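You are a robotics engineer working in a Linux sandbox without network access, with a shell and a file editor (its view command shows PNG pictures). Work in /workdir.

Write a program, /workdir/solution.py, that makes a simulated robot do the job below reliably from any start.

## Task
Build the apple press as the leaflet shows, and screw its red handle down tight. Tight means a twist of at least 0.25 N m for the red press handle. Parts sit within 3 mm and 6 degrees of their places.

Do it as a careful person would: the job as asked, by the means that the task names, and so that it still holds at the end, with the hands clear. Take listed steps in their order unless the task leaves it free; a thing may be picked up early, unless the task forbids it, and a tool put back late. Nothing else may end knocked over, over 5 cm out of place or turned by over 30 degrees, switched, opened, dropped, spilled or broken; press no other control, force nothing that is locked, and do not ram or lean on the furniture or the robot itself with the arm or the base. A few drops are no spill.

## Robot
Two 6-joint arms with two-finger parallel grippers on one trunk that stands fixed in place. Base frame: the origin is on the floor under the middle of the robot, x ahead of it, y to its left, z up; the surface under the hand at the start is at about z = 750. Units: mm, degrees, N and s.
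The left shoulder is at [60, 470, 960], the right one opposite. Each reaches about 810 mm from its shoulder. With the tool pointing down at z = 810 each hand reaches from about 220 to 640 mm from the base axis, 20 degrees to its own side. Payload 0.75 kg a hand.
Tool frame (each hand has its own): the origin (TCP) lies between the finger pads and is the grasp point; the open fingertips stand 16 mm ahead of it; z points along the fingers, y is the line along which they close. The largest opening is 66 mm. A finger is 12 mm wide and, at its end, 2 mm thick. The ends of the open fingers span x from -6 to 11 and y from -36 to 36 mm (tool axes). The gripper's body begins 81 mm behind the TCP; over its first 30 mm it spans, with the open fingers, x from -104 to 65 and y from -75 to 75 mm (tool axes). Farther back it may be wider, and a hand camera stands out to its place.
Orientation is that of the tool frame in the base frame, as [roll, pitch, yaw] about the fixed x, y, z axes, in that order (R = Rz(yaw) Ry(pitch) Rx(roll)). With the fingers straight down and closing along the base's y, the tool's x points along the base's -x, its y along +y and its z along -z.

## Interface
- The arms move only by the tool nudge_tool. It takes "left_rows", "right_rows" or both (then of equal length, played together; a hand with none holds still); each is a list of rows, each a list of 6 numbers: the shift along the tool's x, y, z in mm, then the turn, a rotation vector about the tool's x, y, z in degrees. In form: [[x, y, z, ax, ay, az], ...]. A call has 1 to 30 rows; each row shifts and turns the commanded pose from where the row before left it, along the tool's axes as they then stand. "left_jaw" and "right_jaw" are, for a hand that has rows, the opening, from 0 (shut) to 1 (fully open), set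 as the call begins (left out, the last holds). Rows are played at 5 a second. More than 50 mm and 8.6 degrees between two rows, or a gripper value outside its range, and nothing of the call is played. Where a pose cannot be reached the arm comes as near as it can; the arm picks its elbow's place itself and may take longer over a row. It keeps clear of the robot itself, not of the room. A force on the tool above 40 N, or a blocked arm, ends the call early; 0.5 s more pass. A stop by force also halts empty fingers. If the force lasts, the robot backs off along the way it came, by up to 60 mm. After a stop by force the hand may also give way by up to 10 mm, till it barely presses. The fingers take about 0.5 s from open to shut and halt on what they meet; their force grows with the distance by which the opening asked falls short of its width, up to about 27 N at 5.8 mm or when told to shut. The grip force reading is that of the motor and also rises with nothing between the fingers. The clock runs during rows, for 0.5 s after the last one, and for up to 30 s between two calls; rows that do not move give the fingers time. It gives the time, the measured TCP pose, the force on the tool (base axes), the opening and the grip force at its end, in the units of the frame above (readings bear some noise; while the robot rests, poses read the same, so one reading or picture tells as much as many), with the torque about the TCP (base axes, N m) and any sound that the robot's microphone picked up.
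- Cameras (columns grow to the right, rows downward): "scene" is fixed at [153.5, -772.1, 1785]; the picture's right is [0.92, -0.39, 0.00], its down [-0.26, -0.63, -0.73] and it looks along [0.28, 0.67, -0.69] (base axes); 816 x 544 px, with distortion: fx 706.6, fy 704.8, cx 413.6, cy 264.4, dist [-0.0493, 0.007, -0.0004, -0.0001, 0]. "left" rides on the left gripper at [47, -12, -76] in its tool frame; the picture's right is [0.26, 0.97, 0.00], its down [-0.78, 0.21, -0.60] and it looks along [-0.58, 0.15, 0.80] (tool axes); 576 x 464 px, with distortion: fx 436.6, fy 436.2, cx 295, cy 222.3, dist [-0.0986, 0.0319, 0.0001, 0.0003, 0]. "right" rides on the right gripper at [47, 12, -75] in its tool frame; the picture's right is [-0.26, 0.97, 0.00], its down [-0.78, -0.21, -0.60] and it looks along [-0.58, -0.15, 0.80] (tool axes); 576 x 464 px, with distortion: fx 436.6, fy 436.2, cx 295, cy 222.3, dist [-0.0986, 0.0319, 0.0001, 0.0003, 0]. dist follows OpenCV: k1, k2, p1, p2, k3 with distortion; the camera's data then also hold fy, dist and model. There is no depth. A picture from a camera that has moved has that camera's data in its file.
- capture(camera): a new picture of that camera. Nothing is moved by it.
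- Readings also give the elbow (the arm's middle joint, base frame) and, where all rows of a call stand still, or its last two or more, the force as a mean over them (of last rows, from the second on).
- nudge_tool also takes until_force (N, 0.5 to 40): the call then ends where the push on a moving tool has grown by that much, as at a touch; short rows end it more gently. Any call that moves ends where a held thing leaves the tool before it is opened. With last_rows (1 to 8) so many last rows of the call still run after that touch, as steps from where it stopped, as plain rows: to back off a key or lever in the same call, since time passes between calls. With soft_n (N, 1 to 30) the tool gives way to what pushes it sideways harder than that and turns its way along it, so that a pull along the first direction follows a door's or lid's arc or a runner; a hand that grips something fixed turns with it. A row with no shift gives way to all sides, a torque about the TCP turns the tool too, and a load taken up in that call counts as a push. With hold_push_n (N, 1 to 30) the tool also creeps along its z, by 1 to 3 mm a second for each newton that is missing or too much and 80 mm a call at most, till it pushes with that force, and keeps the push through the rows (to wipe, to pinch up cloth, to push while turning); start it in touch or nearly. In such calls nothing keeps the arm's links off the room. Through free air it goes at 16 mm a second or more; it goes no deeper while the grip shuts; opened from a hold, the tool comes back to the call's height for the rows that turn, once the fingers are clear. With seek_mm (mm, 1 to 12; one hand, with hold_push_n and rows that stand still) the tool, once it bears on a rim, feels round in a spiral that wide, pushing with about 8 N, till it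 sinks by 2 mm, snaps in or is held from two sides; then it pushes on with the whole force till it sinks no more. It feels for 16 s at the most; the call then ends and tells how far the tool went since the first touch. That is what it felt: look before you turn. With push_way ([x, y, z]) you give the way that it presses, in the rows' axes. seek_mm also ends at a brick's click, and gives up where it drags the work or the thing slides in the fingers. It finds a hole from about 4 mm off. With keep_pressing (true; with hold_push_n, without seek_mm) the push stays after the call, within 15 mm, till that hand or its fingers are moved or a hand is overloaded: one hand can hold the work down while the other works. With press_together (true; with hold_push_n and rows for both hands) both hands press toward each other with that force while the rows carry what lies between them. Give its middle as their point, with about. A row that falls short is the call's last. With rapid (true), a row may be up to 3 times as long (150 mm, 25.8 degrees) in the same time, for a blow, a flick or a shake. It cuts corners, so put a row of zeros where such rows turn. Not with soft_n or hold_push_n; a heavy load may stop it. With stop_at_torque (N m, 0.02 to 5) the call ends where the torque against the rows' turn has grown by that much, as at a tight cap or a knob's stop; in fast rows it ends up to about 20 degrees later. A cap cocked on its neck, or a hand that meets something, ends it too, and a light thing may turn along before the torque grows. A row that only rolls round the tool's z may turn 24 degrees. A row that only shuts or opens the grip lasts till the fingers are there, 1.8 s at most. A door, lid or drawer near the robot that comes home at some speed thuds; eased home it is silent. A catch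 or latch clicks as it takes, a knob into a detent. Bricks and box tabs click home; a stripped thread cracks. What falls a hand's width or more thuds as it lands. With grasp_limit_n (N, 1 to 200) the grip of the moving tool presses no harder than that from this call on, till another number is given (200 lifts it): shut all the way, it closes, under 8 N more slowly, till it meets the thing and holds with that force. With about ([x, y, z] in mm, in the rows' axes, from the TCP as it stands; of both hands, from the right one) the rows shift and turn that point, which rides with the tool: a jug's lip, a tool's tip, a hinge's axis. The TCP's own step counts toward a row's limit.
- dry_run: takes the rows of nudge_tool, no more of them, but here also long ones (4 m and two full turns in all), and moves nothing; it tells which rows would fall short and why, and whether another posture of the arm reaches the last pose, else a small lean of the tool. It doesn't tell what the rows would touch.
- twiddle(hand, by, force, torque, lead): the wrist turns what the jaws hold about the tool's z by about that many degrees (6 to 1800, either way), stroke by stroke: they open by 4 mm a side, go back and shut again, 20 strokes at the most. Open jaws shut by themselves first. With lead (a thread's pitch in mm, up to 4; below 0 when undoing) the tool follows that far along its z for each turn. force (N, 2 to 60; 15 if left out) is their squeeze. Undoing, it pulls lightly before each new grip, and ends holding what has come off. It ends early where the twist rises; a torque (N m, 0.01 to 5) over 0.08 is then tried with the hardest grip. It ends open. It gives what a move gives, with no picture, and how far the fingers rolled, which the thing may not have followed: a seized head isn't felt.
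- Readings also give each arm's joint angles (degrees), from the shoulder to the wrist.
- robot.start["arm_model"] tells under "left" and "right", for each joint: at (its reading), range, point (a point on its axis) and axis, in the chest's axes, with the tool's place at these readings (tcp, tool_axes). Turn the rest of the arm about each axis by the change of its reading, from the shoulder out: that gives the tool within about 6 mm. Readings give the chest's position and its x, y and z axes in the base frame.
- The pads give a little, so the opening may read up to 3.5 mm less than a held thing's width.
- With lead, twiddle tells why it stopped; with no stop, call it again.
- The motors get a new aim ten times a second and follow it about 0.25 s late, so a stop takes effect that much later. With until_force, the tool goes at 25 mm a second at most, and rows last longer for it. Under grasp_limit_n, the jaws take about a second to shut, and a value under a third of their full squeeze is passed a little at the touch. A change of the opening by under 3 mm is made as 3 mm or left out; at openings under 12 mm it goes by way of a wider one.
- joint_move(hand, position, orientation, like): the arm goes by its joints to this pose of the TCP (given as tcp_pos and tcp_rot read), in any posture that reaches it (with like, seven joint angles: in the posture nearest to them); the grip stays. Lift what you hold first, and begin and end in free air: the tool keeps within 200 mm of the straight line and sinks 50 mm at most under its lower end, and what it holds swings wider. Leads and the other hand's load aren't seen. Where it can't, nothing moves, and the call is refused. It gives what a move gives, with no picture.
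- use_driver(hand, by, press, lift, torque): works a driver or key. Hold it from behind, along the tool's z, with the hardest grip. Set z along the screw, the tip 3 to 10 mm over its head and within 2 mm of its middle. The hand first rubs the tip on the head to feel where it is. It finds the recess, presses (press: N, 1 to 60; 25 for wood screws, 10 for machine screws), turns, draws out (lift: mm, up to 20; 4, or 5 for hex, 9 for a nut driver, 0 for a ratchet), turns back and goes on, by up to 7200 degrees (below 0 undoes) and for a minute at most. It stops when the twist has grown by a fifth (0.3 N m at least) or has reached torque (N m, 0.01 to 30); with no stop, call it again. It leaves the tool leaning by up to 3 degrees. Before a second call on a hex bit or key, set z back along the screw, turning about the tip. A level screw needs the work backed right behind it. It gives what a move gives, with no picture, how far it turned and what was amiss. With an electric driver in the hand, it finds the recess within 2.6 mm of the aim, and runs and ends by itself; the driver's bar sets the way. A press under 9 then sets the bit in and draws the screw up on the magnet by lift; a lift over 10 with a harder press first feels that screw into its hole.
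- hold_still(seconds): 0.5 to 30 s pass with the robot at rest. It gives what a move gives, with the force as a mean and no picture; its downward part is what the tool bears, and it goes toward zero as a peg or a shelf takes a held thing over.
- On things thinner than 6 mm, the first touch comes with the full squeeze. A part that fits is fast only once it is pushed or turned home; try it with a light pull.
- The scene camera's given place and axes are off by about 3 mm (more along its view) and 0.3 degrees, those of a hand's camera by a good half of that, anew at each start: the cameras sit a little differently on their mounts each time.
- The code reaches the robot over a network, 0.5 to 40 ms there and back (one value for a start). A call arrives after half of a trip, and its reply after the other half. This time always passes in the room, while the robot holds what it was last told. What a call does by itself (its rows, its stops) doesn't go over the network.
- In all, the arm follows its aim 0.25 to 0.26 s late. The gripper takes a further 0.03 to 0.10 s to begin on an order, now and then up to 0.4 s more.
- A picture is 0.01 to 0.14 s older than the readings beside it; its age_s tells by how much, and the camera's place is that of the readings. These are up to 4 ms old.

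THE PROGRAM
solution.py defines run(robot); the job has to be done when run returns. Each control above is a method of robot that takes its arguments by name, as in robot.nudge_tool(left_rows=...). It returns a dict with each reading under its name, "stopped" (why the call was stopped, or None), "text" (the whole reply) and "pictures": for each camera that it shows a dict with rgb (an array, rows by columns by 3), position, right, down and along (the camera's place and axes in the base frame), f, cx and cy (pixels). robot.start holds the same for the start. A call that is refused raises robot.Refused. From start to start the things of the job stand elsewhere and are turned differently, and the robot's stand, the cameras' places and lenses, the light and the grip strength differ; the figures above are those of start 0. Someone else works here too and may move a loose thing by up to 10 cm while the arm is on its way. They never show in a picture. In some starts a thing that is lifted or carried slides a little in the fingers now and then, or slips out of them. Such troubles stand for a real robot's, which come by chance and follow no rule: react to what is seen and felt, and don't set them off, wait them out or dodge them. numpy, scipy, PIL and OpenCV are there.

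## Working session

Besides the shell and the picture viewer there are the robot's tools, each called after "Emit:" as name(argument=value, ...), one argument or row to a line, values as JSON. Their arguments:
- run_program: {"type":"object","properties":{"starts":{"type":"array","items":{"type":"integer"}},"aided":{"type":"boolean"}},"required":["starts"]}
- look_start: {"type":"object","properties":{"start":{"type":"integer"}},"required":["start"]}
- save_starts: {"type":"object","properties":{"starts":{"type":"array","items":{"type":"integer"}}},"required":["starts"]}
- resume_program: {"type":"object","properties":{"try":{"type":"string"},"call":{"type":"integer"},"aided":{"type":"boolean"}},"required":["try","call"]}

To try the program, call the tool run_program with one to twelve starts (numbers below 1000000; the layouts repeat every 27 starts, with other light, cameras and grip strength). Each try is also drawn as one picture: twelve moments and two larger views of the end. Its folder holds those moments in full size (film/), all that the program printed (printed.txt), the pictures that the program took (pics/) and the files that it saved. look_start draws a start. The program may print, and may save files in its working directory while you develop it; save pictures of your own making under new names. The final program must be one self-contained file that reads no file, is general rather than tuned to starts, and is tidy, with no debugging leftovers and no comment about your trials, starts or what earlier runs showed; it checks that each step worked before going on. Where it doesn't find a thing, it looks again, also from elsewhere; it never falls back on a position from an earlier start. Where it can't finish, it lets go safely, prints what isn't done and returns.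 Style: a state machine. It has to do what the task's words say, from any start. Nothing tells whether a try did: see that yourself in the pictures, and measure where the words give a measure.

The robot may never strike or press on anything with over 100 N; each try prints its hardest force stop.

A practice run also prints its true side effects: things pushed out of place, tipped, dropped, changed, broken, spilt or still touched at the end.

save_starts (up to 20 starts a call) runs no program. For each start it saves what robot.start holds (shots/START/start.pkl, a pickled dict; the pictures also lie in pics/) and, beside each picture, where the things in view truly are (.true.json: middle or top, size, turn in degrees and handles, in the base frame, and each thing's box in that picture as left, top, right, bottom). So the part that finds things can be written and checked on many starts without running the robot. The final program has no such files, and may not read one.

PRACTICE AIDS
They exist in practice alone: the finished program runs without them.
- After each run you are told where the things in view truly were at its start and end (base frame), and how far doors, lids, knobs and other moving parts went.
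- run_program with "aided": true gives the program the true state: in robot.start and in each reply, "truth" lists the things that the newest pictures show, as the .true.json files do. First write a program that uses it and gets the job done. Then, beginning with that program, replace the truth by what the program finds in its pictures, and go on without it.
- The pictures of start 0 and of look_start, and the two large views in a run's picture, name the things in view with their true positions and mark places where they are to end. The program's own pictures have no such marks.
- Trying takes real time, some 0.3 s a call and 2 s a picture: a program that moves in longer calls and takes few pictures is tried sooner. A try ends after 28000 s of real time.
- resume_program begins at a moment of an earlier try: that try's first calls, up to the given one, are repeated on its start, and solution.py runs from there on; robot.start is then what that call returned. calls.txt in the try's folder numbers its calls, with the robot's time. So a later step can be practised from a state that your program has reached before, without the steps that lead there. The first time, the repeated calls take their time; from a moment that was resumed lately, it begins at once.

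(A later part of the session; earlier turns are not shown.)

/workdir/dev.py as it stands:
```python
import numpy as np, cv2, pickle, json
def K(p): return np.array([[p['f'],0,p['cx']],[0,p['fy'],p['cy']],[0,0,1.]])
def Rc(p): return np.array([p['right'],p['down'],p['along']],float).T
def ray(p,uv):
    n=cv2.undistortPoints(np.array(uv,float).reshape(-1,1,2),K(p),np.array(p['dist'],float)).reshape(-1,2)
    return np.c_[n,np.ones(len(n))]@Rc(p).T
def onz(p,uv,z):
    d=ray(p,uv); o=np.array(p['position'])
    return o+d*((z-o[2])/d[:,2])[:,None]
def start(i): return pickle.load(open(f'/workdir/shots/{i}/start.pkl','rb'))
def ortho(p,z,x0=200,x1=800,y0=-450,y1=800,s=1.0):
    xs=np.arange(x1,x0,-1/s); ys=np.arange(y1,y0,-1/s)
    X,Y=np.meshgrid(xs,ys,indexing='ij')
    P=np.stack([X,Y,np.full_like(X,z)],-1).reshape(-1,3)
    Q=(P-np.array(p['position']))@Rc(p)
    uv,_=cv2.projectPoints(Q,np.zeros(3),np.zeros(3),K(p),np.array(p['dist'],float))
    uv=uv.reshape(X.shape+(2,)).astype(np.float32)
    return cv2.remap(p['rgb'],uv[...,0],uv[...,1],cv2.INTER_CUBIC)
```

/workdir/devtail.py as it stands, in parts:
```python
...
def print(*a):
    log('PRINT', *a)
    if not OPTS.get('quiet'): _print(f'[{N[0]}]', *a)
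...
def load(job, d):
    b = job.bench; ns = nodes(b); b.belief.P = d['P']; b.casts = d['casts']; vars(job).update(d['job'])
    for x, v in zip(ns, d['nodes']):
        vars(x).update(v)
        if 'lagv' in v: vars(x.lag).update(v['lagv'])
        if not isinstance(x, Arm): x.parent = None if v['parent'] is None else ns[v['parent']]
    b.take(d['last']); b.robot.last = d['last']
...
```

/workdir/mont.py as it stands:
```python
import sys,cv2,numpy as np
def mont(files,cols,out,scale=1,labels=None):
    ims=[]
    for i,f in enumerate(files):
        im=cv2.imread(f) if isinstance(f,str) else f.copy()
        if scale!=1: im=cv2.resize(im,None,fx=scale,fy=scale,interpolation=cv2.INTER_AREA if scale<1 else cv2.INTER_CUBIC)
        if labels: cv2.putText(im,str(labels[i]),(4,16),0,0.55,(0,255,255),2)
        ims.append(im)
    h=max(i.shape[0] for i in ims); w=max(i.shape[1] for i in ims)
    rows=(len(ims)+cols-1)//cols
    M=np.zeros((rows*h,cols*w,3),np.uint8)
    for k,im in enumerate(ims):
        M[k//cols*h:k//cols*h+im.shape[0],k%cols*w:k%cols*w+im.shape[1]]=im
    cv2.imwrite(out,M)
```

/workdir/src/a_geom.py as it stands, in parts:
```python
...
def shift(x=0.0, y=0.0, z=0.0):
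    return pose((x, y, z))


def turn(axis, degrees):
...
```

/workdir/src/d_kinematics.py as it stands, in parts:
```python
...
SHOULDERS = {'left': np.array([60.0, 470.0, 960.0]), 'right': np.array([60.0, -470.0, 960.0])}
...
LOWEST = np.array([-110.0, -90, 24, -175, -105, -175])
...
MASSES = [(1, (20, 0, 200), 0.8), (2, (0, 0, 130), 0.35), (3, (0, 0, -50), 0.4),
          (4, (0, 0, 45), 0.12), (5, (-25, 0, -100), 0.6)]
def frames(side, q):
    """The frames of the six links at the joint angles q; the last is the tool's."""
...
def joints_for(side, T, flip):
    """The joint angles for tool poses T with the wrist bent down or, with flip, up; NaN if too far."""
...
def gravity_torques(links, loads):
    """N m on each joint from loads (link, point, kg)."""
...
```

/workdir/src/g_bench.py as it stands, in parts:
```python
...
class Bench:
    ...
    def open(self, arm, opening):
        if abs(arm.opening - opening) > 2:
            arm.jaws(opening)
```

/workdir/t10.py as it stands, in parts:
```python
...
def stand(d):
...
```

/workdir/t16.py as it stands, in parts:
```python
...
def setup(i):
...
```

View /workdir/v/a.png

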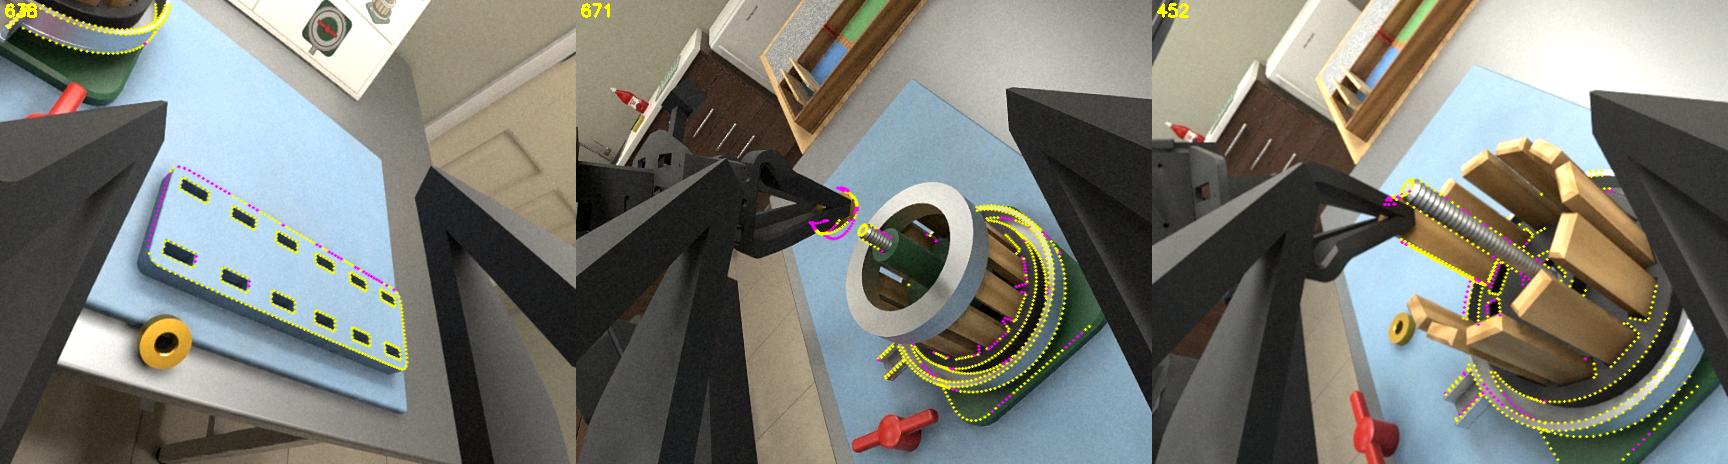

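View /workdir/start0/pics/000_scene.png

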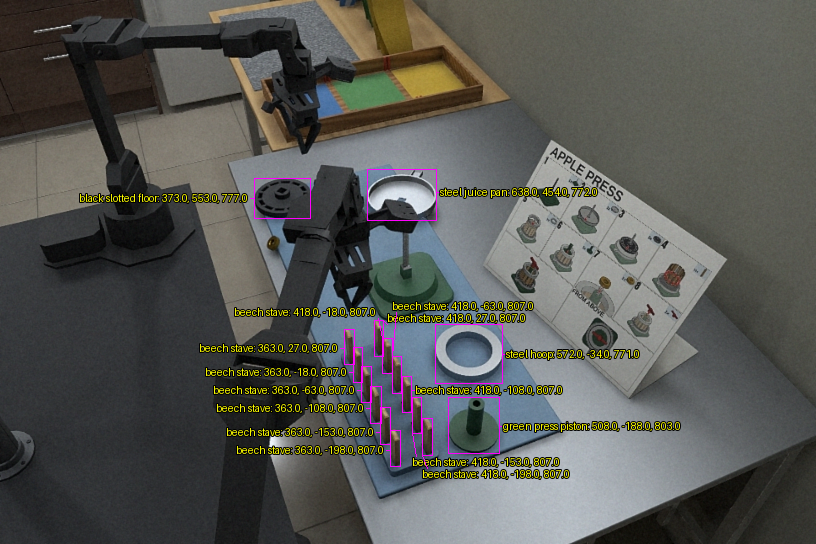

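```bash
cd /workdir && cat devv.py | head -60; cat ed.py exb.py lg.sh; python3 - <<'E'
import pickle
d=pickle.load(open('standT.pkl','rb')); print(type(d), len(d))
E
ls shots/2 shots/2/pics; ls runs/015_start2 | head -20; tail -5 runs/015_start2/calls.txt; grep -c REFUSED runs/015_start2/log.txt runs/015_start3/log.txt; tail -4 runs/015_start2/log.txt; tail -3 runs/015_start3/calls.txt;  tail -4 runs/015_start3/log.txt
```

```text
import pickle,json,sys
from mont import mont
import glob
for f in sorted(glob.glob('/workdir/src/*.py')): exec(compile(open(f).read(),f,'exec'))
np.set_printoptions(suppress=True,precision=2,linewidth=160)
def draw(pic,contours,scale=2,crop=None,gain=1.0):
    im=cv2.resize(np.clip(pic.rgb[...,::-1]*gain,0,255).astype(np.uint8),None,fx=scale,fy=scale,interpolation=cv2.INTER_CUBIC)
    for c in contours:
        if not len(c): continue
        w=c.offsets(1.0)[1]
        for p,ww in zip(c.pixels,w):
            cv2.circle(im,tuple(np.round(((p+0.5)*scale-0.5)*8).astype(int)),9,(0,255,255) if ww>0.4 else (255,0,255),-1,cv2.LINE_AA,3)
    if crop:
        P=np.vstack([c.pixels for c in contours if len(c)] or [np.array([[200,200]])]); m=((P.min(0)+P.max(0))/2*scale).astype(int)
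        x=int(np.clip(m[0]-crop//2,0,im.shape[1]-crop)); y=int(np.clip(m[1]-crop//2,0,im.shape[0]-crop))
        im=im[y:y+crop,x:x+crop]
    return im
def camprior(T,smm,sdeg,omm=1,odeg=0.1):
    A=adjoint(inv(T))
    return A@np.diag([smm**2]*3+[sdeg**2]*3)@A.T+np.diag([omm**2]*3+[odeg**2]*3)
def fitdims(make,d0,views,free,iters=8,prior_px=0.02):
    """views: list of [picture,T,others]; joint fit of dims and poses"""
    d=dict(d0)
    for it in range(iters):
        sh=make(d); H=np.eye(len(free))*prior_px; g=np.zeros(len(free)); back=[]
        pert=[make({**d,k:d[k]+0.01}) for k in free]
        sc=[]
        for v in views:
            pic,T,oth=v[:3]
            c=Contour(pic,sh,T,oth)
            if len(c)<10: back.append(None); continue
            off,w=c.offsets(max(1.0,3.0*0.7**it)); sc.append(c.offsets(1.0)[1].mean())
            eye=inv(T)[:3,3]; P0=sh.outline(eye)[0]
            from scipy.spatial import cKDTree
            Jd=np.zeros((len(c),len(free)))
            for k,s2 in enumerate(pert):
                P1=s2.outline(eye)[0]; dd,ii=cKDTree(P1).query(c.points)
                Jd[:,k]=((pic.project(apply(T,P1[ii]))-c.pixels)*c.normals).sum(1)/0.01*(dd<0.05)
            A=c.across; Hp=(A.T*w)@A+(v[3] if len(v)>3 else np.eye(6)*0.05); Hi=np.linalg.inv(Hp); B=(A.T*w)@Jd; gp=(A.T*w)@off
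            H+=(Jd.T*w)@Jd-B.T@Hi@B; g+=(Jd.T*w)@off-B.T@Hi@gp; back.append((Hi,B,gp))
        s=np.linalg.solve(H,g)
        for k,x in zip(free,s): d[k]+=x
        for v,b in zip(views,back):
            if b: v[1]=v[1]@small(b[0]@(b[2]-b[1]@s))
    print({k:round(float(d[k]),2) for k in free},'score',np.mean(sc).round(3),'sd',np.sqrt(np.diag(np.linalg.inv(H))))
    return d
import os
def runpics(run):
    run=glob.glob('/workdir/runs/'+run+'*')[0]
    fs=sorted(glob.glob(run+'/pics/*.png'),key=lambda f:int(os.path.basename(f).split('_')[0])); caps=[int(l.split()[0]) for l in open(run+'/calls.txt') if 'capture' in l]
    return dict(zip(caps[::-1],fs[::-1]))
def loadpic(f):
    d=json.load(open(f[:-4]+'.json')); d['rgb']=cv2.imread(f)[...,::-1]; return Picture(d)
import glob
def rep(prefix, *pairs):
    f = glob.glob(f'/workdir/src/{prefix}*.py')[0] if not prefix.endswith('.py') else '/workdir/' + prefix
    s = open(f).read()
    for a, b in zip(pairs[::2], pairs[1::2]):
        assert s.count(a) == 1, (prefix, s.count(a), a[:80])
        s = s.replace(a, b)
    open(f, 'w').write(s)
"""exb.py FILE: solution = src + FILE (own run())"""
import glob,sys
open('/workdir/solution.py','w').write(''.join(open(f).read() for f in sorted(glob.glob('/workdir/src/*.py')))+'\nnp.set_printoptions(suppress=True,precision=1,linewidth=170)\n'+open(sys.argv[1]).read())
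#!/bin/bash
# lg.sh RUN from to [width]
awk -v a=$2 -v b=$3 '{n=substr($1,2,length($1)-2)+0; if (n>=a && n<=b) print}' /workdir/runs/$1/log.txt | grep -v "None {.stops so" | sed -E 's/\[ +/[/g; s/  +/ /g; s/\. / /g; s/\.\]/]/g' | cut -c1-${4:-150}
<class 'list'> 84
shots/2:
pics
start.pkl

shots/2/pics:
000_left.json
000_left.png
000_left.true.json
000_right.json
000_right.png
000_right.true.json
000_scene.json
000_scene.png
000_scene.true.json
calls.txt
cp_0041.pkl
cp_0080.pkl
cp_0116.pkl
cp_0147.pkl
cp_0178.pkl
cp_0212.pkl
cp_0242.pkl
cp_0273.pkl
cp_0305.pkl
cp_0344.pkl
cp_0375.pkl
cp_0407.pkl
cp_0439.pkl
cp_0494.pkl
cp_0552.pkl
cp_0584.pkl
cp_0643.pkl
cp_0682.pkl
film
674 956.0 s nudge_tool
675 957.1 s nudge_tool
676 959.5 s nudge_tool
677 960.5 s hold_still
678 960.5 s capture
runs/015_start2/log.txt:4
runs/015_start3/log.txt:2
[682]   see r floor n173 s0.67 u4 d438 OK off [-1.2  0.5  0.4 -0.1 -0.2 -0.1] sd [0.8 0.5 0.4 0.2 0.2 0.2]
[682]   see r stand n113 s0.51 u12 d464 BAD off [ 1.5  2.8 -1.3  0.2 -0.2 -0.1] sd [0.5 0.9 0.4 0.2 0.2 0.2]
[682]   see r washer n91 s0.88 u2 d389 OK off [ 0.9  1.4 -0.4 -0.3  0.1 -0. ] sd [0.9 1.1 3.  1.2 1.2 2. ]
[682]   placed [ 0.5  0.7 -0.1 -0.3  0.1  0. ]
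823 1158.1 s nudge_tool
824 1159.2 s hold_still
825 1159.2 s capture
[827]   see r floor n168 s0.80 u5 d343 OK off [-0.5 -0.   0.4 -0.1 -0.1 -0.3] sd [0.5 0.4 0.5 0.2 0.2 0.2]
[827]   see r stand n69 s0.81 u3 d373 OK off [ 0.8  0.6 -0.2  0.1 -0.3 -0. ] sd [0.6 0.5 0.5 0.2 0.2 0.2]
[827]   see r washer n93 s0.84 u2 d261 OK off [ 0.7  0.8 -1.1  0.2  0.1  0.1] sd [0.9 0.9 3.  1.2 1.2 2. ]
[827]   placed [ 0.5  0.6 -0.9  0.1  0.1  0.1]
```

```bash
cd /workdir && cat t16.py t18.py t21.py | head -120
```

```text
# offline planner check on true layouts
from devv import *
from dev import start
import time
def setup(i):
    s=start(i); tr=json.load(open(f'shots/{i}/pics/000_scene.true.json'))['things']
    class R: start=s
    b=Bench(R); st=np.array([t['centre'] for t in tr if t['name']=='beech stave']); x,y=st[:,0].min()+170,st[:,1].max()+153
    z=np.zeros(6)
    b.stand.put(None,shift(x,y,762),z); b.mat.put(None,shift(x-48,y-5,762),z); b.rack.put(None,shift(x-170+27.5,y-153-112.5,762),z)
    for p,T in zip([p for p in b.parts if p.name=='stave'],HOLES): p.put(b.rack,T,z)
    for t in tr:
        for p in b.parts:
            if p.name!='stave' and p.name in t['name']:
                W=shift(*t['centre'][:2],762)@turn('z',t['yaw']-90*(p.name=='pan'))@shift(-14*(p.name=='pan')); p.put(None,W,z)
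    b.parts[-2].put(None,shift(x-170,y+10,762),z); b.parts[-1].put(None,shift(x-180,y+110,762)@turn('z',i*40),z)
    return b
def seat(b,name,slot=None):
    if name=='stave': return Place(b.stand,shift(z=SEATS['stave'])@SLOTS[slot],(0,180),[19],102,True)
    return Place(b.stand,shift(z=SEATS[name])@turn('z',180),ANGLES[ANGLES%(15 if name=='handle' else KINDS[name].period or 15)==0],[SPINDLE+3-SEATS[name]],None,True)
if __name__=='__main__':
  for i in map(int,sys.argv[1:]):
    b=setup(i); pl=Planner(b); t=time.time(); out=[]
    order=sorted(range(12),key=lambda k:-norm((b.stand.T@SLOTS[k])[:2,3]-SHOULDERS['left'][:2]))
    for name in PARTS:
        s=seat(b,name,order.pop(0) if name=='stave' else None)
        for k in range(3):
            try: m=pl.plan([p for p in b.parts if p.name==name and not p.seated],s)
            except Trouble as e: out.append(f'!!{name}'); p=[p for p in b.parts if p.name==name and not p.seated][0]; p.put(s.parent,s.T,np.zeros(6)); p.seated=True; break
            m.part.put(m.place.parent,m.place.T,np.zeros(6))
            out.append(f"{'' if m.place.final else m.arm.side[0].upper()+'>'}{name[:2]}{'e' if m.width==20 else ''}{180-tilt_of(m.grasp):.0f}:{m.merit:.1f}")
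            if m.place.final: m.part.seated=True; break
    print(i,b.stand.T[:2,3],' '.join(out),round(time.time()-t),flush=True)
from devv import *
from dev import start
import time
ims=[]
for i in map(int,sys.argv[1:]):
    d=pickle.load(open(f'runs/008_start{i}/park.pkl','rb')); tr=d['truth']
    class R:
        start=start(i)
        def capture(camera): return {'pictures':{'scene':d['pic']}}
    b=Bench(R); f=Finder(b); t=time.time()
    for a,q in zip(b.arms,d['q']): a.read=q; a.correct(np.zeros(24))
    pic=b.shoot(b.scene); line=''; cs=[]
    for th in [b.stand,b.mat,b.rack,b.pan,b.floor,b.hoop,b.piston,b.washer,b.handle]:
        t0=time.time(); ok=f.spot(pic,b.scene,th,f.area())
        if not ok: line+=f' {th.name}:MISSING'; continue
        fit=b.fit(pic,b.scene,th); cs.append(fit.contour); W=th.pose()
        line+=f' {th.name}:{fit.score:.2f}'+(f'/t{tilt_of(W):.0f}' if tilt_of(W)>1 else '')
        for x in tr:
            if th.name in x['name']:
                c=apply(W,[14*(th.name=='pan'),0,0]); line+=f"({norm(c[:2]-x['centre'][:2]):.0f}"+(f",{wrap(yaw_of(W)-x['yaw']+90*(th.name=='pan'),th.kind.period):.0f}" if th.kind.period else '')+')'
    print(i,line,round(time.time()-t,1),flush=True); ims.append(draw(pic,cs,1))
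mont(ims,3,'v/a.png',0.8)
from t16 import *
def fin(m): return int(np.isfinite(m).sum()), round(float(m.max()),1)
def upto(i,n):
    b=setup(i); order=sorted(range(12),key=lambda k:-norm((b.stand.T@SLOTS[k])[:2,3]-SHOULDERS['left'][:2]))
    for p in b.parts[:n]:
        s=seat(b,p.name,order.pop(0) if p.name=='stave' else None); p.put(s.parent,s.T,np.zeros(6)); p.seated=True
    p=b.parts[n]
    return b,Planner(b),p,seat(b,p.name,order.pop(0) if p.name=='stave' else None)
if __name__=='__main__':
  for i,n in ((15,3),(15,4),(11,3),(21,0),(6,14),(9,14)):
    b,pl,p,s=upto(i,n); d=pl.drops(b.left,p,s)[0]
    print(i,p.name,'at',p.pose()[:2,3].round(),'stand',b.stand.T[:2,3],'drops',fin(d),'pick L',fin(pl.picks(b.left,p,p.pose())[0]),'R',fin(pl.picks(b.right,p,p.pose())[0]))
    print('   drop holds',[(int(ANGLES[a]),int(p.kind.holds[k].width),round(180-tilt_of(p.kind.holds[k].T)),round(d[a,k],1)) for a,k in zip(*np.nonzero(np.isfinite(d)))][:14])
    if p.name!='stave':
        for st in pl.stages(p): print('   stage',st.pose()[:3,3].round(),'R drop',fin(pl.drops(b.right,p,st)[0]),'L drop',fin(pl.drops(b.left,p,st)[0]),'L pick',fin(pl.picks(b.left,p,st.pose())[0]))
        print('   others',[(q.name,q.pose()[:2,3].round().tolist()) for q in b.parts if q.name!='stave'])
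```

```bash
cd /workdir && cat > t23.py <<'E'
from t16 import *
out=[]
for i in range(27):
    b=setup(i); S=b.stand.T; d=S[:2,3]-SHOULDERS['left'][:2]; az=np.degrees(np.arctan2(d[1],d[0]))
    res=[]
    for z in (175,195,215):
        for lean in range(0,50):
            T=S@shift(z=z)@turn('z',az)@turn('y',180-lean)
            q=joints_for('left',T,False)
            if np.isfinite(q).all() and q[2]>LOWEST[2]+6: break
        res.append(lean)
    tq=gravity_torques(frames('left',q),MASSES)[1]
    print(i,S[:2,3],round(norm(d)),res,q.round(),round(tq,1))
E
python3 t23.py
```

```text
0 [533. 180.] 555 [0, 0, 0] [-32.  47.  32.   0. 101.   0.] 8.6
1 [483. 231.] 486 [0, 0, 0] [-29.  26.  68.   0.  85.  -0.] 7.2
2 [533. 181.] 554 [0, 0, 0] [-31.  47.  33.  -0. 101.   0.] 8.6
3 [483.  80.] 575 [2, 4, 6] [-43.  47.  33.   0.  94.   0.] 8.7
4 [533. 230.] 530 [0, 0, 0] [-27.  38.  49.   0.  93.   0.] 8.1
5 [533. 181.] 554 [0, 0, 0] [-31.  47.  33.  -0. 101.   0.] 8.6
6 [533. 181.] 554 [0, 0, 0] [-31.  47.  33.  -0. 101.   0.] 8.6
7 [583. 230.] 575 [2, 4, 6] [-25.  47.  33.   0.  94.  -0.] 8.7
8 [533. 181.] 554 [0, 0, 0] [-31.  47.  33.  -0. 101.   0.] 8.6
9 [533. 181.] 554 [0, 0, 0] [-31.  47.  33.  -0. 101.   0.] 8.6
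10 [533. 180.] 555 [0, 0, 0] [-32.  47.  32.   0. 101.   0.] 8.6
11 [533.  80.] 613 [12, 14, 16] [-40.  48.  32.   0.  84.  -0.] 8.9
12 [483. 180.] 513 [0, 0, 0] [-34.  33.  58.   0.  89.   0.] 7.7
13 [483. 131.] 542 [0, 0, 0] [-39.  42.  42.  -0.  96.   0.] 8.3
14 [533. 180.] 555 [0, 0, 0] [-32.  47.  32.   0. 101.   0.] 8.6
15 [583. 131.] 623 [15, 17, 19] [-33.  48.  33.   0.  80.  -0.] 8.9
16 [533.  80.] 613 [12, 14, 16] [-40.  48.  32.   0.  84.  -0.] 8.9
17 [533.  80.] 613 [12, 14, 16] [-40.  48.  32.   0.  84.  -0.] 8.9
18 [483. 130.] 543 [0, 0, 0] [-39.  42.  42.   0.  96.   0.] 8.4
19 [533. 180.] 555 [0, 0, 0] [-32.  47.  32.   0. 101.   0.] 8.6
20 [533. 130.] 583 [4, 6, 8] [-36.  47.  33.   0.  92.  -0.] 8.7
21 [583. 131.] 623 [15, 17, 19] [-33.  48.  33.   0.  80.  -0.] 8.9
22 [533.  80.] 613 [12, 14, 16] [-40.  48.  32.   0.  84.  -0.] 8.9
23 [533. 180.] 555 [0, 0, 0] [-32.  47.  32.   0. 101.   0.] 8.6
24 [483. 131.] 542 [0, 0, 0] [-39.  42.  42.  -0.  96.   0.] 8.3
25 [483. 131.] 542 [0, 0, 0] [-39.  42.  42.  -0.  96.   0.] 8.3
26 [533. 130.] 583 [4, 6, 8] [-36.  47.  33.   0.  92.  -0.] 8.7
```

```bash
cd /workdir && for r in runs/01[2-5]*; do echo $r; grep -h "found" $r/log.txt 2>/dev/null | sed -E 's/\[ +/[/g; s/  +/ /g' | awk '{k=$4; a[k]=a[k] " " $1 $3 " " $7 " " $8} END{for(k in a) if (k!="mat"&&k!="stand"&&k!="rack") printf "   %s:%s\n",k,a[k]}' ; done 2>/dev/null | head -70; ls runs; grep -h PRINT runs/015*/log.txt | cut -c1-150
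```

```text
runs/012_start1
runs/013_start1
   floor: [71]l [454.1 605.
runs/014_start1
runs/015_start1
   it: [576]joint_move way there;
   pan: [4]s [511. 422.5 [44]l [502.8 433.3
   washer: [4]s [335.3 373.5 [601]l [325.6 384.8
   piston: [4]s [479.1 -209.9 [540]r [468.2 -194.6
   hoop: [4]s [515. 22.4 [509]l [504. 33.9
   handle: [4]s [275.6 290.3
   floor: [4]s [464.1 593.7 [88]l [452.7 605.1
runs/015_start15
   it: [28]joint_move way there; [85]joint_move way there; [86]joint_move way there; [89]joint_move way there;
   pan: [5]s [692. 348.4 [47]l [683.3 344.5
   washer: [5]s [465.4 403.2
   piston: [5]s [585.2 -269.7
   hoop: [5]s [627.4 -111.4
   handle: [5]s [486. 285.6
   floor: [5]s [428.1 569.8 [119]l [299. 657.3
runs/015_start2
   it: [55]joint_move way there; [321]joint_move way there; [323]joint_move way there; [325]joint_move way there; [325]carry: way there;
   pan: [4]s [626.3 457.4 [44]l [626.6 457.5
   washer: [4]s [419.3 188.2 [649]l [420.3 185.8
   piston: [4]s [550.8 -189.7 [587]r [552. -189.6
   hoop: [4]s [510.8 -39.1 [555]r [512. -39.5
   handle: [4]s [330.5 189.8
   floor: [4]s [386.5 520.5 [85]l [387.6 516.3
runs/015_start3
   it: [773]joint_move way there; [775]joint_move way there;
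   pan: [5]s [507.4 279.1 [48]l [510.2 282.8
   washer: [5]s [344.4 136.5 [803]l [345.8 136.1
   piston: [5]s [461.1 -327.4 [730]r [462.2 -327.8
   hoop: [5]s [517.1 -100.4 [673]r [519.5 -99.7
   handle: [5]s [295.6 436.9
   floor: [5]s [419.3 489.2 [92]l [422.4 488.5
runs/015_start4
   pan: [4]s [569.6 446.1 [42]l [575.3 453.9
   washer: [4]s [306.2 164.3
   piston: [4]s [508.1 -185.1
   hoop: [4]s [536.6 -14.3
   handle: [4]s [350. 477.8
   floor: [4]s [404.2 654.7 [78]l [407.4 657.2
runs/015_start6
   pan: [5]s [562.1 386.7 [48]l [555.2 378.8
   washer: [5]s [316.3 31.1 [688]l [310.1 14.3
   piston: [5]s [516.7 -146.3 [621]r [509.6 -156.5
   hoop: [5]s [571.6 6.8 [585]r [563.2 -2.7
   handle: [5]s [392.4 136.5
   floor: [5]s [415.2 588.5 [88]l [406.6 576.2
002_start1
004_start0
005_start0
006_start0
006_start2
007_start5
008_start0
008_start1
008_start10
008_start11
008_start2
008_start3
008_start4
008_start5
008_start6
008_start7
008_start8
008_start9
009_start1
010_start1
010_start2
010_start3
011_start1
012_start1
013_start1
014_start1
015_start1
015_start15
015_start2
015_start3
015_start4
015_start6
016_start15
017_start15
[56] PRINT carry: the right arm was stopped: stopped (right hand): the arm was blocked; the commanded pose is now the measured one
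[452] PRINT lower: the held stave is not seen
[601] PRINT plan: no way to take the washer to its place
[57] PRINT carry: the left arm was stopped: stopped (left hand): the force on the tool passed its limit at 40 N (the readings are from after the stop)
[123] PRINT approach: the floor is not where it was
[325] PRINT carry: it found no way there; nothing moved
[671] PRINT align: the held washer is not seen
[202] PRINT lower: stuck on the way
[430] PRINT approach: no free way for the left arm
[638] PRINT align: the held piston is not seen
[707] PRINT lower: the washer is stuck 12 mm over its place
[720] PRINT lower: the washer is stuck 8 mm over its place
[732] PRINT lower: the washer is stuck 12 mm over its place
[743] PRINT lower: the washer is stuck 8 mm over its place
[750] PRINT align: the left arm was stopped: stopped in row 2 (left hand): the force on the tool passed its limit at 44 N (the readings are from after
[751] PRINT carry: the left arm was stopped: stopped (left hand): the force on the tool passed its limit at 41 N (the readings are from after the stop
[752] PRINT carry: the left arm was stopped: stopped (left hand): the force on the tool passed its limit at 40 N (the readings are from after the stop
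[753] PRINT carry: the left arm was stopped: stopped (left hand): the force on the tool passed its limit at 40 N (the readings are from after the stop
```

```bash
cd /workdir && tar czf bak/src_0200.tgz src devtail.py && grep -h -B0 "placed" runs/015*/log.txt | sed -E 's/.*placed//; s/[][]//g' | awk '{printf "%s,%s,%s|%s,%s,%s  ", $1,$2,$3,$4,$5,$6; if (NR%5==0) print ""}'; echo; ./lg.sh 015_start2 318 327; ./lg.sh 015_start15 84 90;  ./lg.sh 015_start3 772 777; ./lg.sh 015_start1 575 577
```

```text
0.5,0.,1.1|-0.,-0.1,0.2  --,,|,,  -0.2,-0.2,1.|-0.1,0.,-0.  --,,|,,  -0.3,0.2,1.|-0.1,0.2,-0.9  
--,,|,,  0.,-0.1,-0.3|0.7,0.5,0.  --,,|,,  -0.,-0.1,0.5|0.1,0.,0.2  --,,|,,  
-0.4,-0.7,0.4|0.1,-0.1,-0.9  --,,|,,  -0.2,-0.1,-0.7|0.7,-0.8,-0.6  --,,|,,  1.4,-0.9,3.5|-0.1,2.3,7.8  
--,,|,,  0.4,-1.1,1.7|1.3,1.3,-6.4  --,,|,,  0.3,-0.8,-0.3|1.1,-0.9,1.4  --,,|,,  
-0.5,-2.,0.1|0.,-0.1,0.5  --,,|,,  0.3,-0.1,1.8|-0.5,0.9,3.4  --,,|,,  -0.6,-0.4,-0.|-0.5,-1.4,1.6  
--,,|,,  0.3,0.1,1.7|-0.5,0.1,0.1  --,,|,,  -0.7,0.3,-4.9|-0.1,-0.1,-0.  --,,|,,  
0.,-0.6,0.7|0.3,-0.,-0.8  --,,|,,  -2.,0.5,2.5|0.2,0.4,0.1  --,,|,,  -0.1,-0.1,0.7|0.1,0.,-0.4  
--,,|,,  -0.1,0.4,1.|-0.2,-0.1,0.9  --,,|,,  -0.1,0.3,1.3|-0.3,-0.,0.2  --,,|,,  
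-1.,-0.1,1.2|-0.,0.5,-0.2  --,,|,,  -0.4,-0.2,0.2|-0.1,-0.2,0.1  --,,|,,  0.7,0.1,-1.5|0.4,1.2,-7.7  
--,,|,,  0.3,0.1,0.1|-0.2,0.7,-0.5  --,,|,,  0.5,0.1,-0.9|0.5,0.8,-6.9  --,,|,,  
0.,0.5,-0.1|-0.6,0.3,7.3  --,,|,,  -0.4,1.,0.9|-0.1,-0.8,-0.6  --,,|,,  -0.4,0.5,1.6|-1.2,-0.8,-5.7  
--,,|,,  -0.2,-0.4,1.|-0.1,-0.3,1.  --,,|,,  0.1,2.5,0.5|-0.3,-0.1,-7.1  --,,|,,  
-0.3,-0.1,0.5|-0.4,0.2,-0.2  --,,|,,  -0.1,-0.9,0.|0.5,1.,-0.1  --,,|,,  0.3,0.2,-0.1|-0.5,-0.6,0.2  
--,,|,,  -0.,-0.7,0.5|0.1,-0.,2.  --,,|,,  0.2,-0.,-0.3|-1.1,0.8,-0.7  --,,|,,  
-1.2,1.2,-4.8|0.1,-0.,0.  --,,|,,  -1.4,0.4,0.1|0.4,0.3,-0.  --,,|,,  -0.3,0.5,-1.1|0.,0.3,0.  
--,,|,,  0.5,0.7,-0.1|-0.3,0.1,0.  --,,|,,  0.4,0.3,1.2|-0.1,-0.1,-0.9  --,,|,,  
0.2,0.2,-0.1|0.1,-0.3,0.7  --,,|,,  0.5,-0.1,0.|-0.3,-0.8,-0.2  --,,|,,  1.8,-0.1,5.|0.8,3.,-0.9  
--,,|,,  -0.2,-0.2,2.|-1.5,-0.7,-3.4  --,,|,,  -0.9,-0.8,2.|0.2,-1.4,6.2  --,,|,,  
-0.6,0.8,-0.6|-0.5,-1.,0.8  --,,|,,  -0.3,0.2,0.1|-0.3,0.3,0.7  --,,|,,  -0.2,0.,-0.2|0.2,0.2,-0.1  
--,,|,,  -0.2,0.6,-0.3|-0.4,0.7,-0.1  --,,|,,  -0.8,-0.2,0.8|0.1,-0.9,4.8  --,,|,,  
-0.,0.1,0.2|-0.6,0.3,-0.2  --,,|,,  0.6,-1.6,-0.9|-0.1,1.,-3.7  --,,|,,  0.3,0.1,-0.3|-0.4,0.9,2.1  
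--,,|,,  0.3,0.1,0.2|0.5,0.4,0.4  --,,|,,  0.3,0.4,-0.1|-0.5,-0.7,-0.4  --,,|,,  
0.,0.1,0.5|0.4,0.1,0.2  --,,|,,  -0.2,0.1,0.3|0.1,-0.2,-1.5  --,,|,,  0.8,0.4,0.1|0.4,0.2,0.1  
--,,|,,  -0.2,-0.,1.1|-0.1,-0.1,-0.4  --,,|,,  0.1,-0.1,-0.3|-0.,0.3,0.  --,,|,,  
1.3,1.,-4.8|-0.,0.,-0.  --,,|,,  0.4,0.3,1.5|0.6,-0.3,-0.2  --,,|,,  -0.5,1.4,1.4|0.6,0.1,0.  
--,,|,,  0.5,0.6,-0.9|0.1,0.1,0.1  --,,|,,  0.1,0.3,0.6|0.1,-0.2,-0.7  --,,|,,  
0.3,-0.2,0.2|-0.5,0.2,-0.  --,,|,,  -0.2,-0.2,0.3|-0.1,-0.4,-0.2  --,,|,,  -0.1,0.7,0.1|-0.1,0.5,0.3  
--,,|,,  0.3,-0.2,0.3|-0.2,0.2,1.2  --,,|,,  0.2,0.6,-0.5|-0.4,0.5,0.7  --,,|,,  
-0.4,0.4,0.4|-0.4,0.4,0.9  --,,|,,  0.,-0.4,-0.3|0.1,0.4,5.6  --,,|,,  0.2,0.9,-0.3|0.4,0.2,1.6  
--,,|,,  0.2,0.,-0.2|0.2,0.5,-0.7  --,,|,,  -0.4,0.1,1.4|-0.1,-0.3,-0.4  --,,|,,  
0.1,-0.2,0.1|0.2,0.3,-1.2  --,,|,,  0.5,0.3,1.2|0.,-0.2,-1.5  --,,|,,  -0.6,-0.2,0.5|-0.4,0.1,0.2  
--,,|,,  0.1,-0.,0.5|-0.,-0.,-1.1  --,,|,,  -1.1,-0.2,2.7|-0.6,-1.3,-3.  --,,|,,  
-0.2,0.3,0.3|-0.3,0.5,-0.3  --,,|,,  -0.2,0.6,1.4|0.1,-0.6,-2.  --,,|,,  0.3,-0.7,0.2|-0.2,0.2,1.2  
--,,|,,  -0.7,1.1,0.4|-0.5,0.7,0.  --,,|,,  0.4,0.5,-1.|-0.2,0.5,1.5  --,,|,,  
0.3,-0.1,0.3|-0.3,-0.1,0.3  --,,|,,  0.1,2.2,0.1|-0.3,0.2,-5.5  --,,|,,  -0.1,-1.2,0.2|-0.1,0.1,-3.5  
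--,,|,,  0.2,0.1,0.|-0.,0.2,0.5  --,,|,,  -1.,0.1,0.3|0.3,0.2,0.3  --,,|,,  
0.,-0.1,0.1|0.6,0.1,-0.8  --,,|,,  0.2,-1.2,-0.5|0.,0.5,-4.7  --,,|,,  -0.3,-0.1,0.6|0.,0.2,-0.1  
--,,|,,  -1.3,1.8,-4.9|-0.,0.,-0.  --,,|,,  -0.4,-0.2,0.5|0.,0.1,-0.  --,,|,,  
-0.5,-0.3,-0.8|0.4,0.4,-0.1  
[318] swing l [-57 47 41 -18 65 36] miss [-0 0.1 -0.4 0.1 0.1 0.2] w6.8
[319] swing l [-25 18 72 -3 58 6] miss [0.2 -0.2 0.2 -0.2 -0.3 0.5] w6.8
[320] swing l [-25 20 83 -4 45 7] miss [-0.2 0.1 -0.1 0.4 0.2 -0.5] w6.8
[321] REFUSED joint_move it found no way there; nothing moved
[322] swing r [45 -1 110 36 1 52] miss [-0.2 -0.1 0 3.4 0.4 -4.2] w66.0
[323] REFUSED joint_move it found no way there; nothing moved
[324] swing r [53 26 93 24 -24 88] miss [0.1 -0.2 0.2 0.3 0.1 -0.7] w66.0
[325] REFUSED joint_move it found no way there; nothing moved
[325] PRINT carry: it found no way there; nothing moved
[325] == recover seated 8 t 461.4
[325] == carry seated 8 t 461.4
[326] swing r [61 48 70 36 -34 137] miss [0.1 0.2 -0.2 0.4 -0.4 0.1] w66.0
[326] == align seated 8 t 463.5
[84] swing r [30 -55 145 -51 52 -22] miss [0.7 0.3 -0.1 -0.8 0.4 0.8] w66.0
[85] REFUSED joint_move it found no way there; nothing moved
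[86] REFUSED joint_move it found no way there; nothing moved
[87] swing l [-4 37 87 -92 19 113] miss [-0.4 0.2 -0.2 -0.2 0.1 0.5] w2.5
[88] swing l [-15 31 85 -107 -1 116] miss [-0.2 0.1 0 1.9 -0 -1.2] w2.5
[88] swing l [-15 31 85 -107 -1 116] miss [-0.2 0.1 0 1.9 -0 -1.2] w2.5
[89] REFUSED joint_move it found no way there; nothing moved
[90] swing l [-25 25 84 -121 -22 118] miss [-0.2 0.1 -0.2 0.3 -0.4 0.4] w2.5
[772] swing l [-42 30 55 -1 73 3] miss [0.8 0.1 0.1 0.2 0.1 0.1] w25.6
[773] REFUSED joint_move it found no way there; nothing moved
[774] swing r [31 -19 136 11 -15 76] miss [-0.2 -0.2 -0.1 -0.9 0.4 0.8] w31.1
[775] REFUSED joint_move it found no way there; nothing moved
[776] swing r [47 3 126 16 -41 114] miss [0.3 -0.1 0.1 1.4 -0.1 -1.6] w31.1
[777] swing r [62 26 115 22 -67 151] miss [0.2 -0 0.2 0.9 -0.3 -1.3] w31.1
[777] swing r [62 26 115 22 -67 151] miss [0.2 -0 0.2 0.9 -0.3 -1.3] w31.1
[777] swing r [62 26 115 22 -67 151] miss [0.2 -0 0.2 0.9 -0.3 -1.3] w31.1
[575] swing r [38 -17 108 -59 44 -37] miss [0.1 -0.2 -0.1 -0.1 0.3 0.3] w30.5
[576] REFUSED joint_move it found no way there; nothing moved
[577] swing r [56 15 85 -88 47 -55] miss [0.2 -0.2 0.3 -0.4 -0 0.4] w30.5
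```

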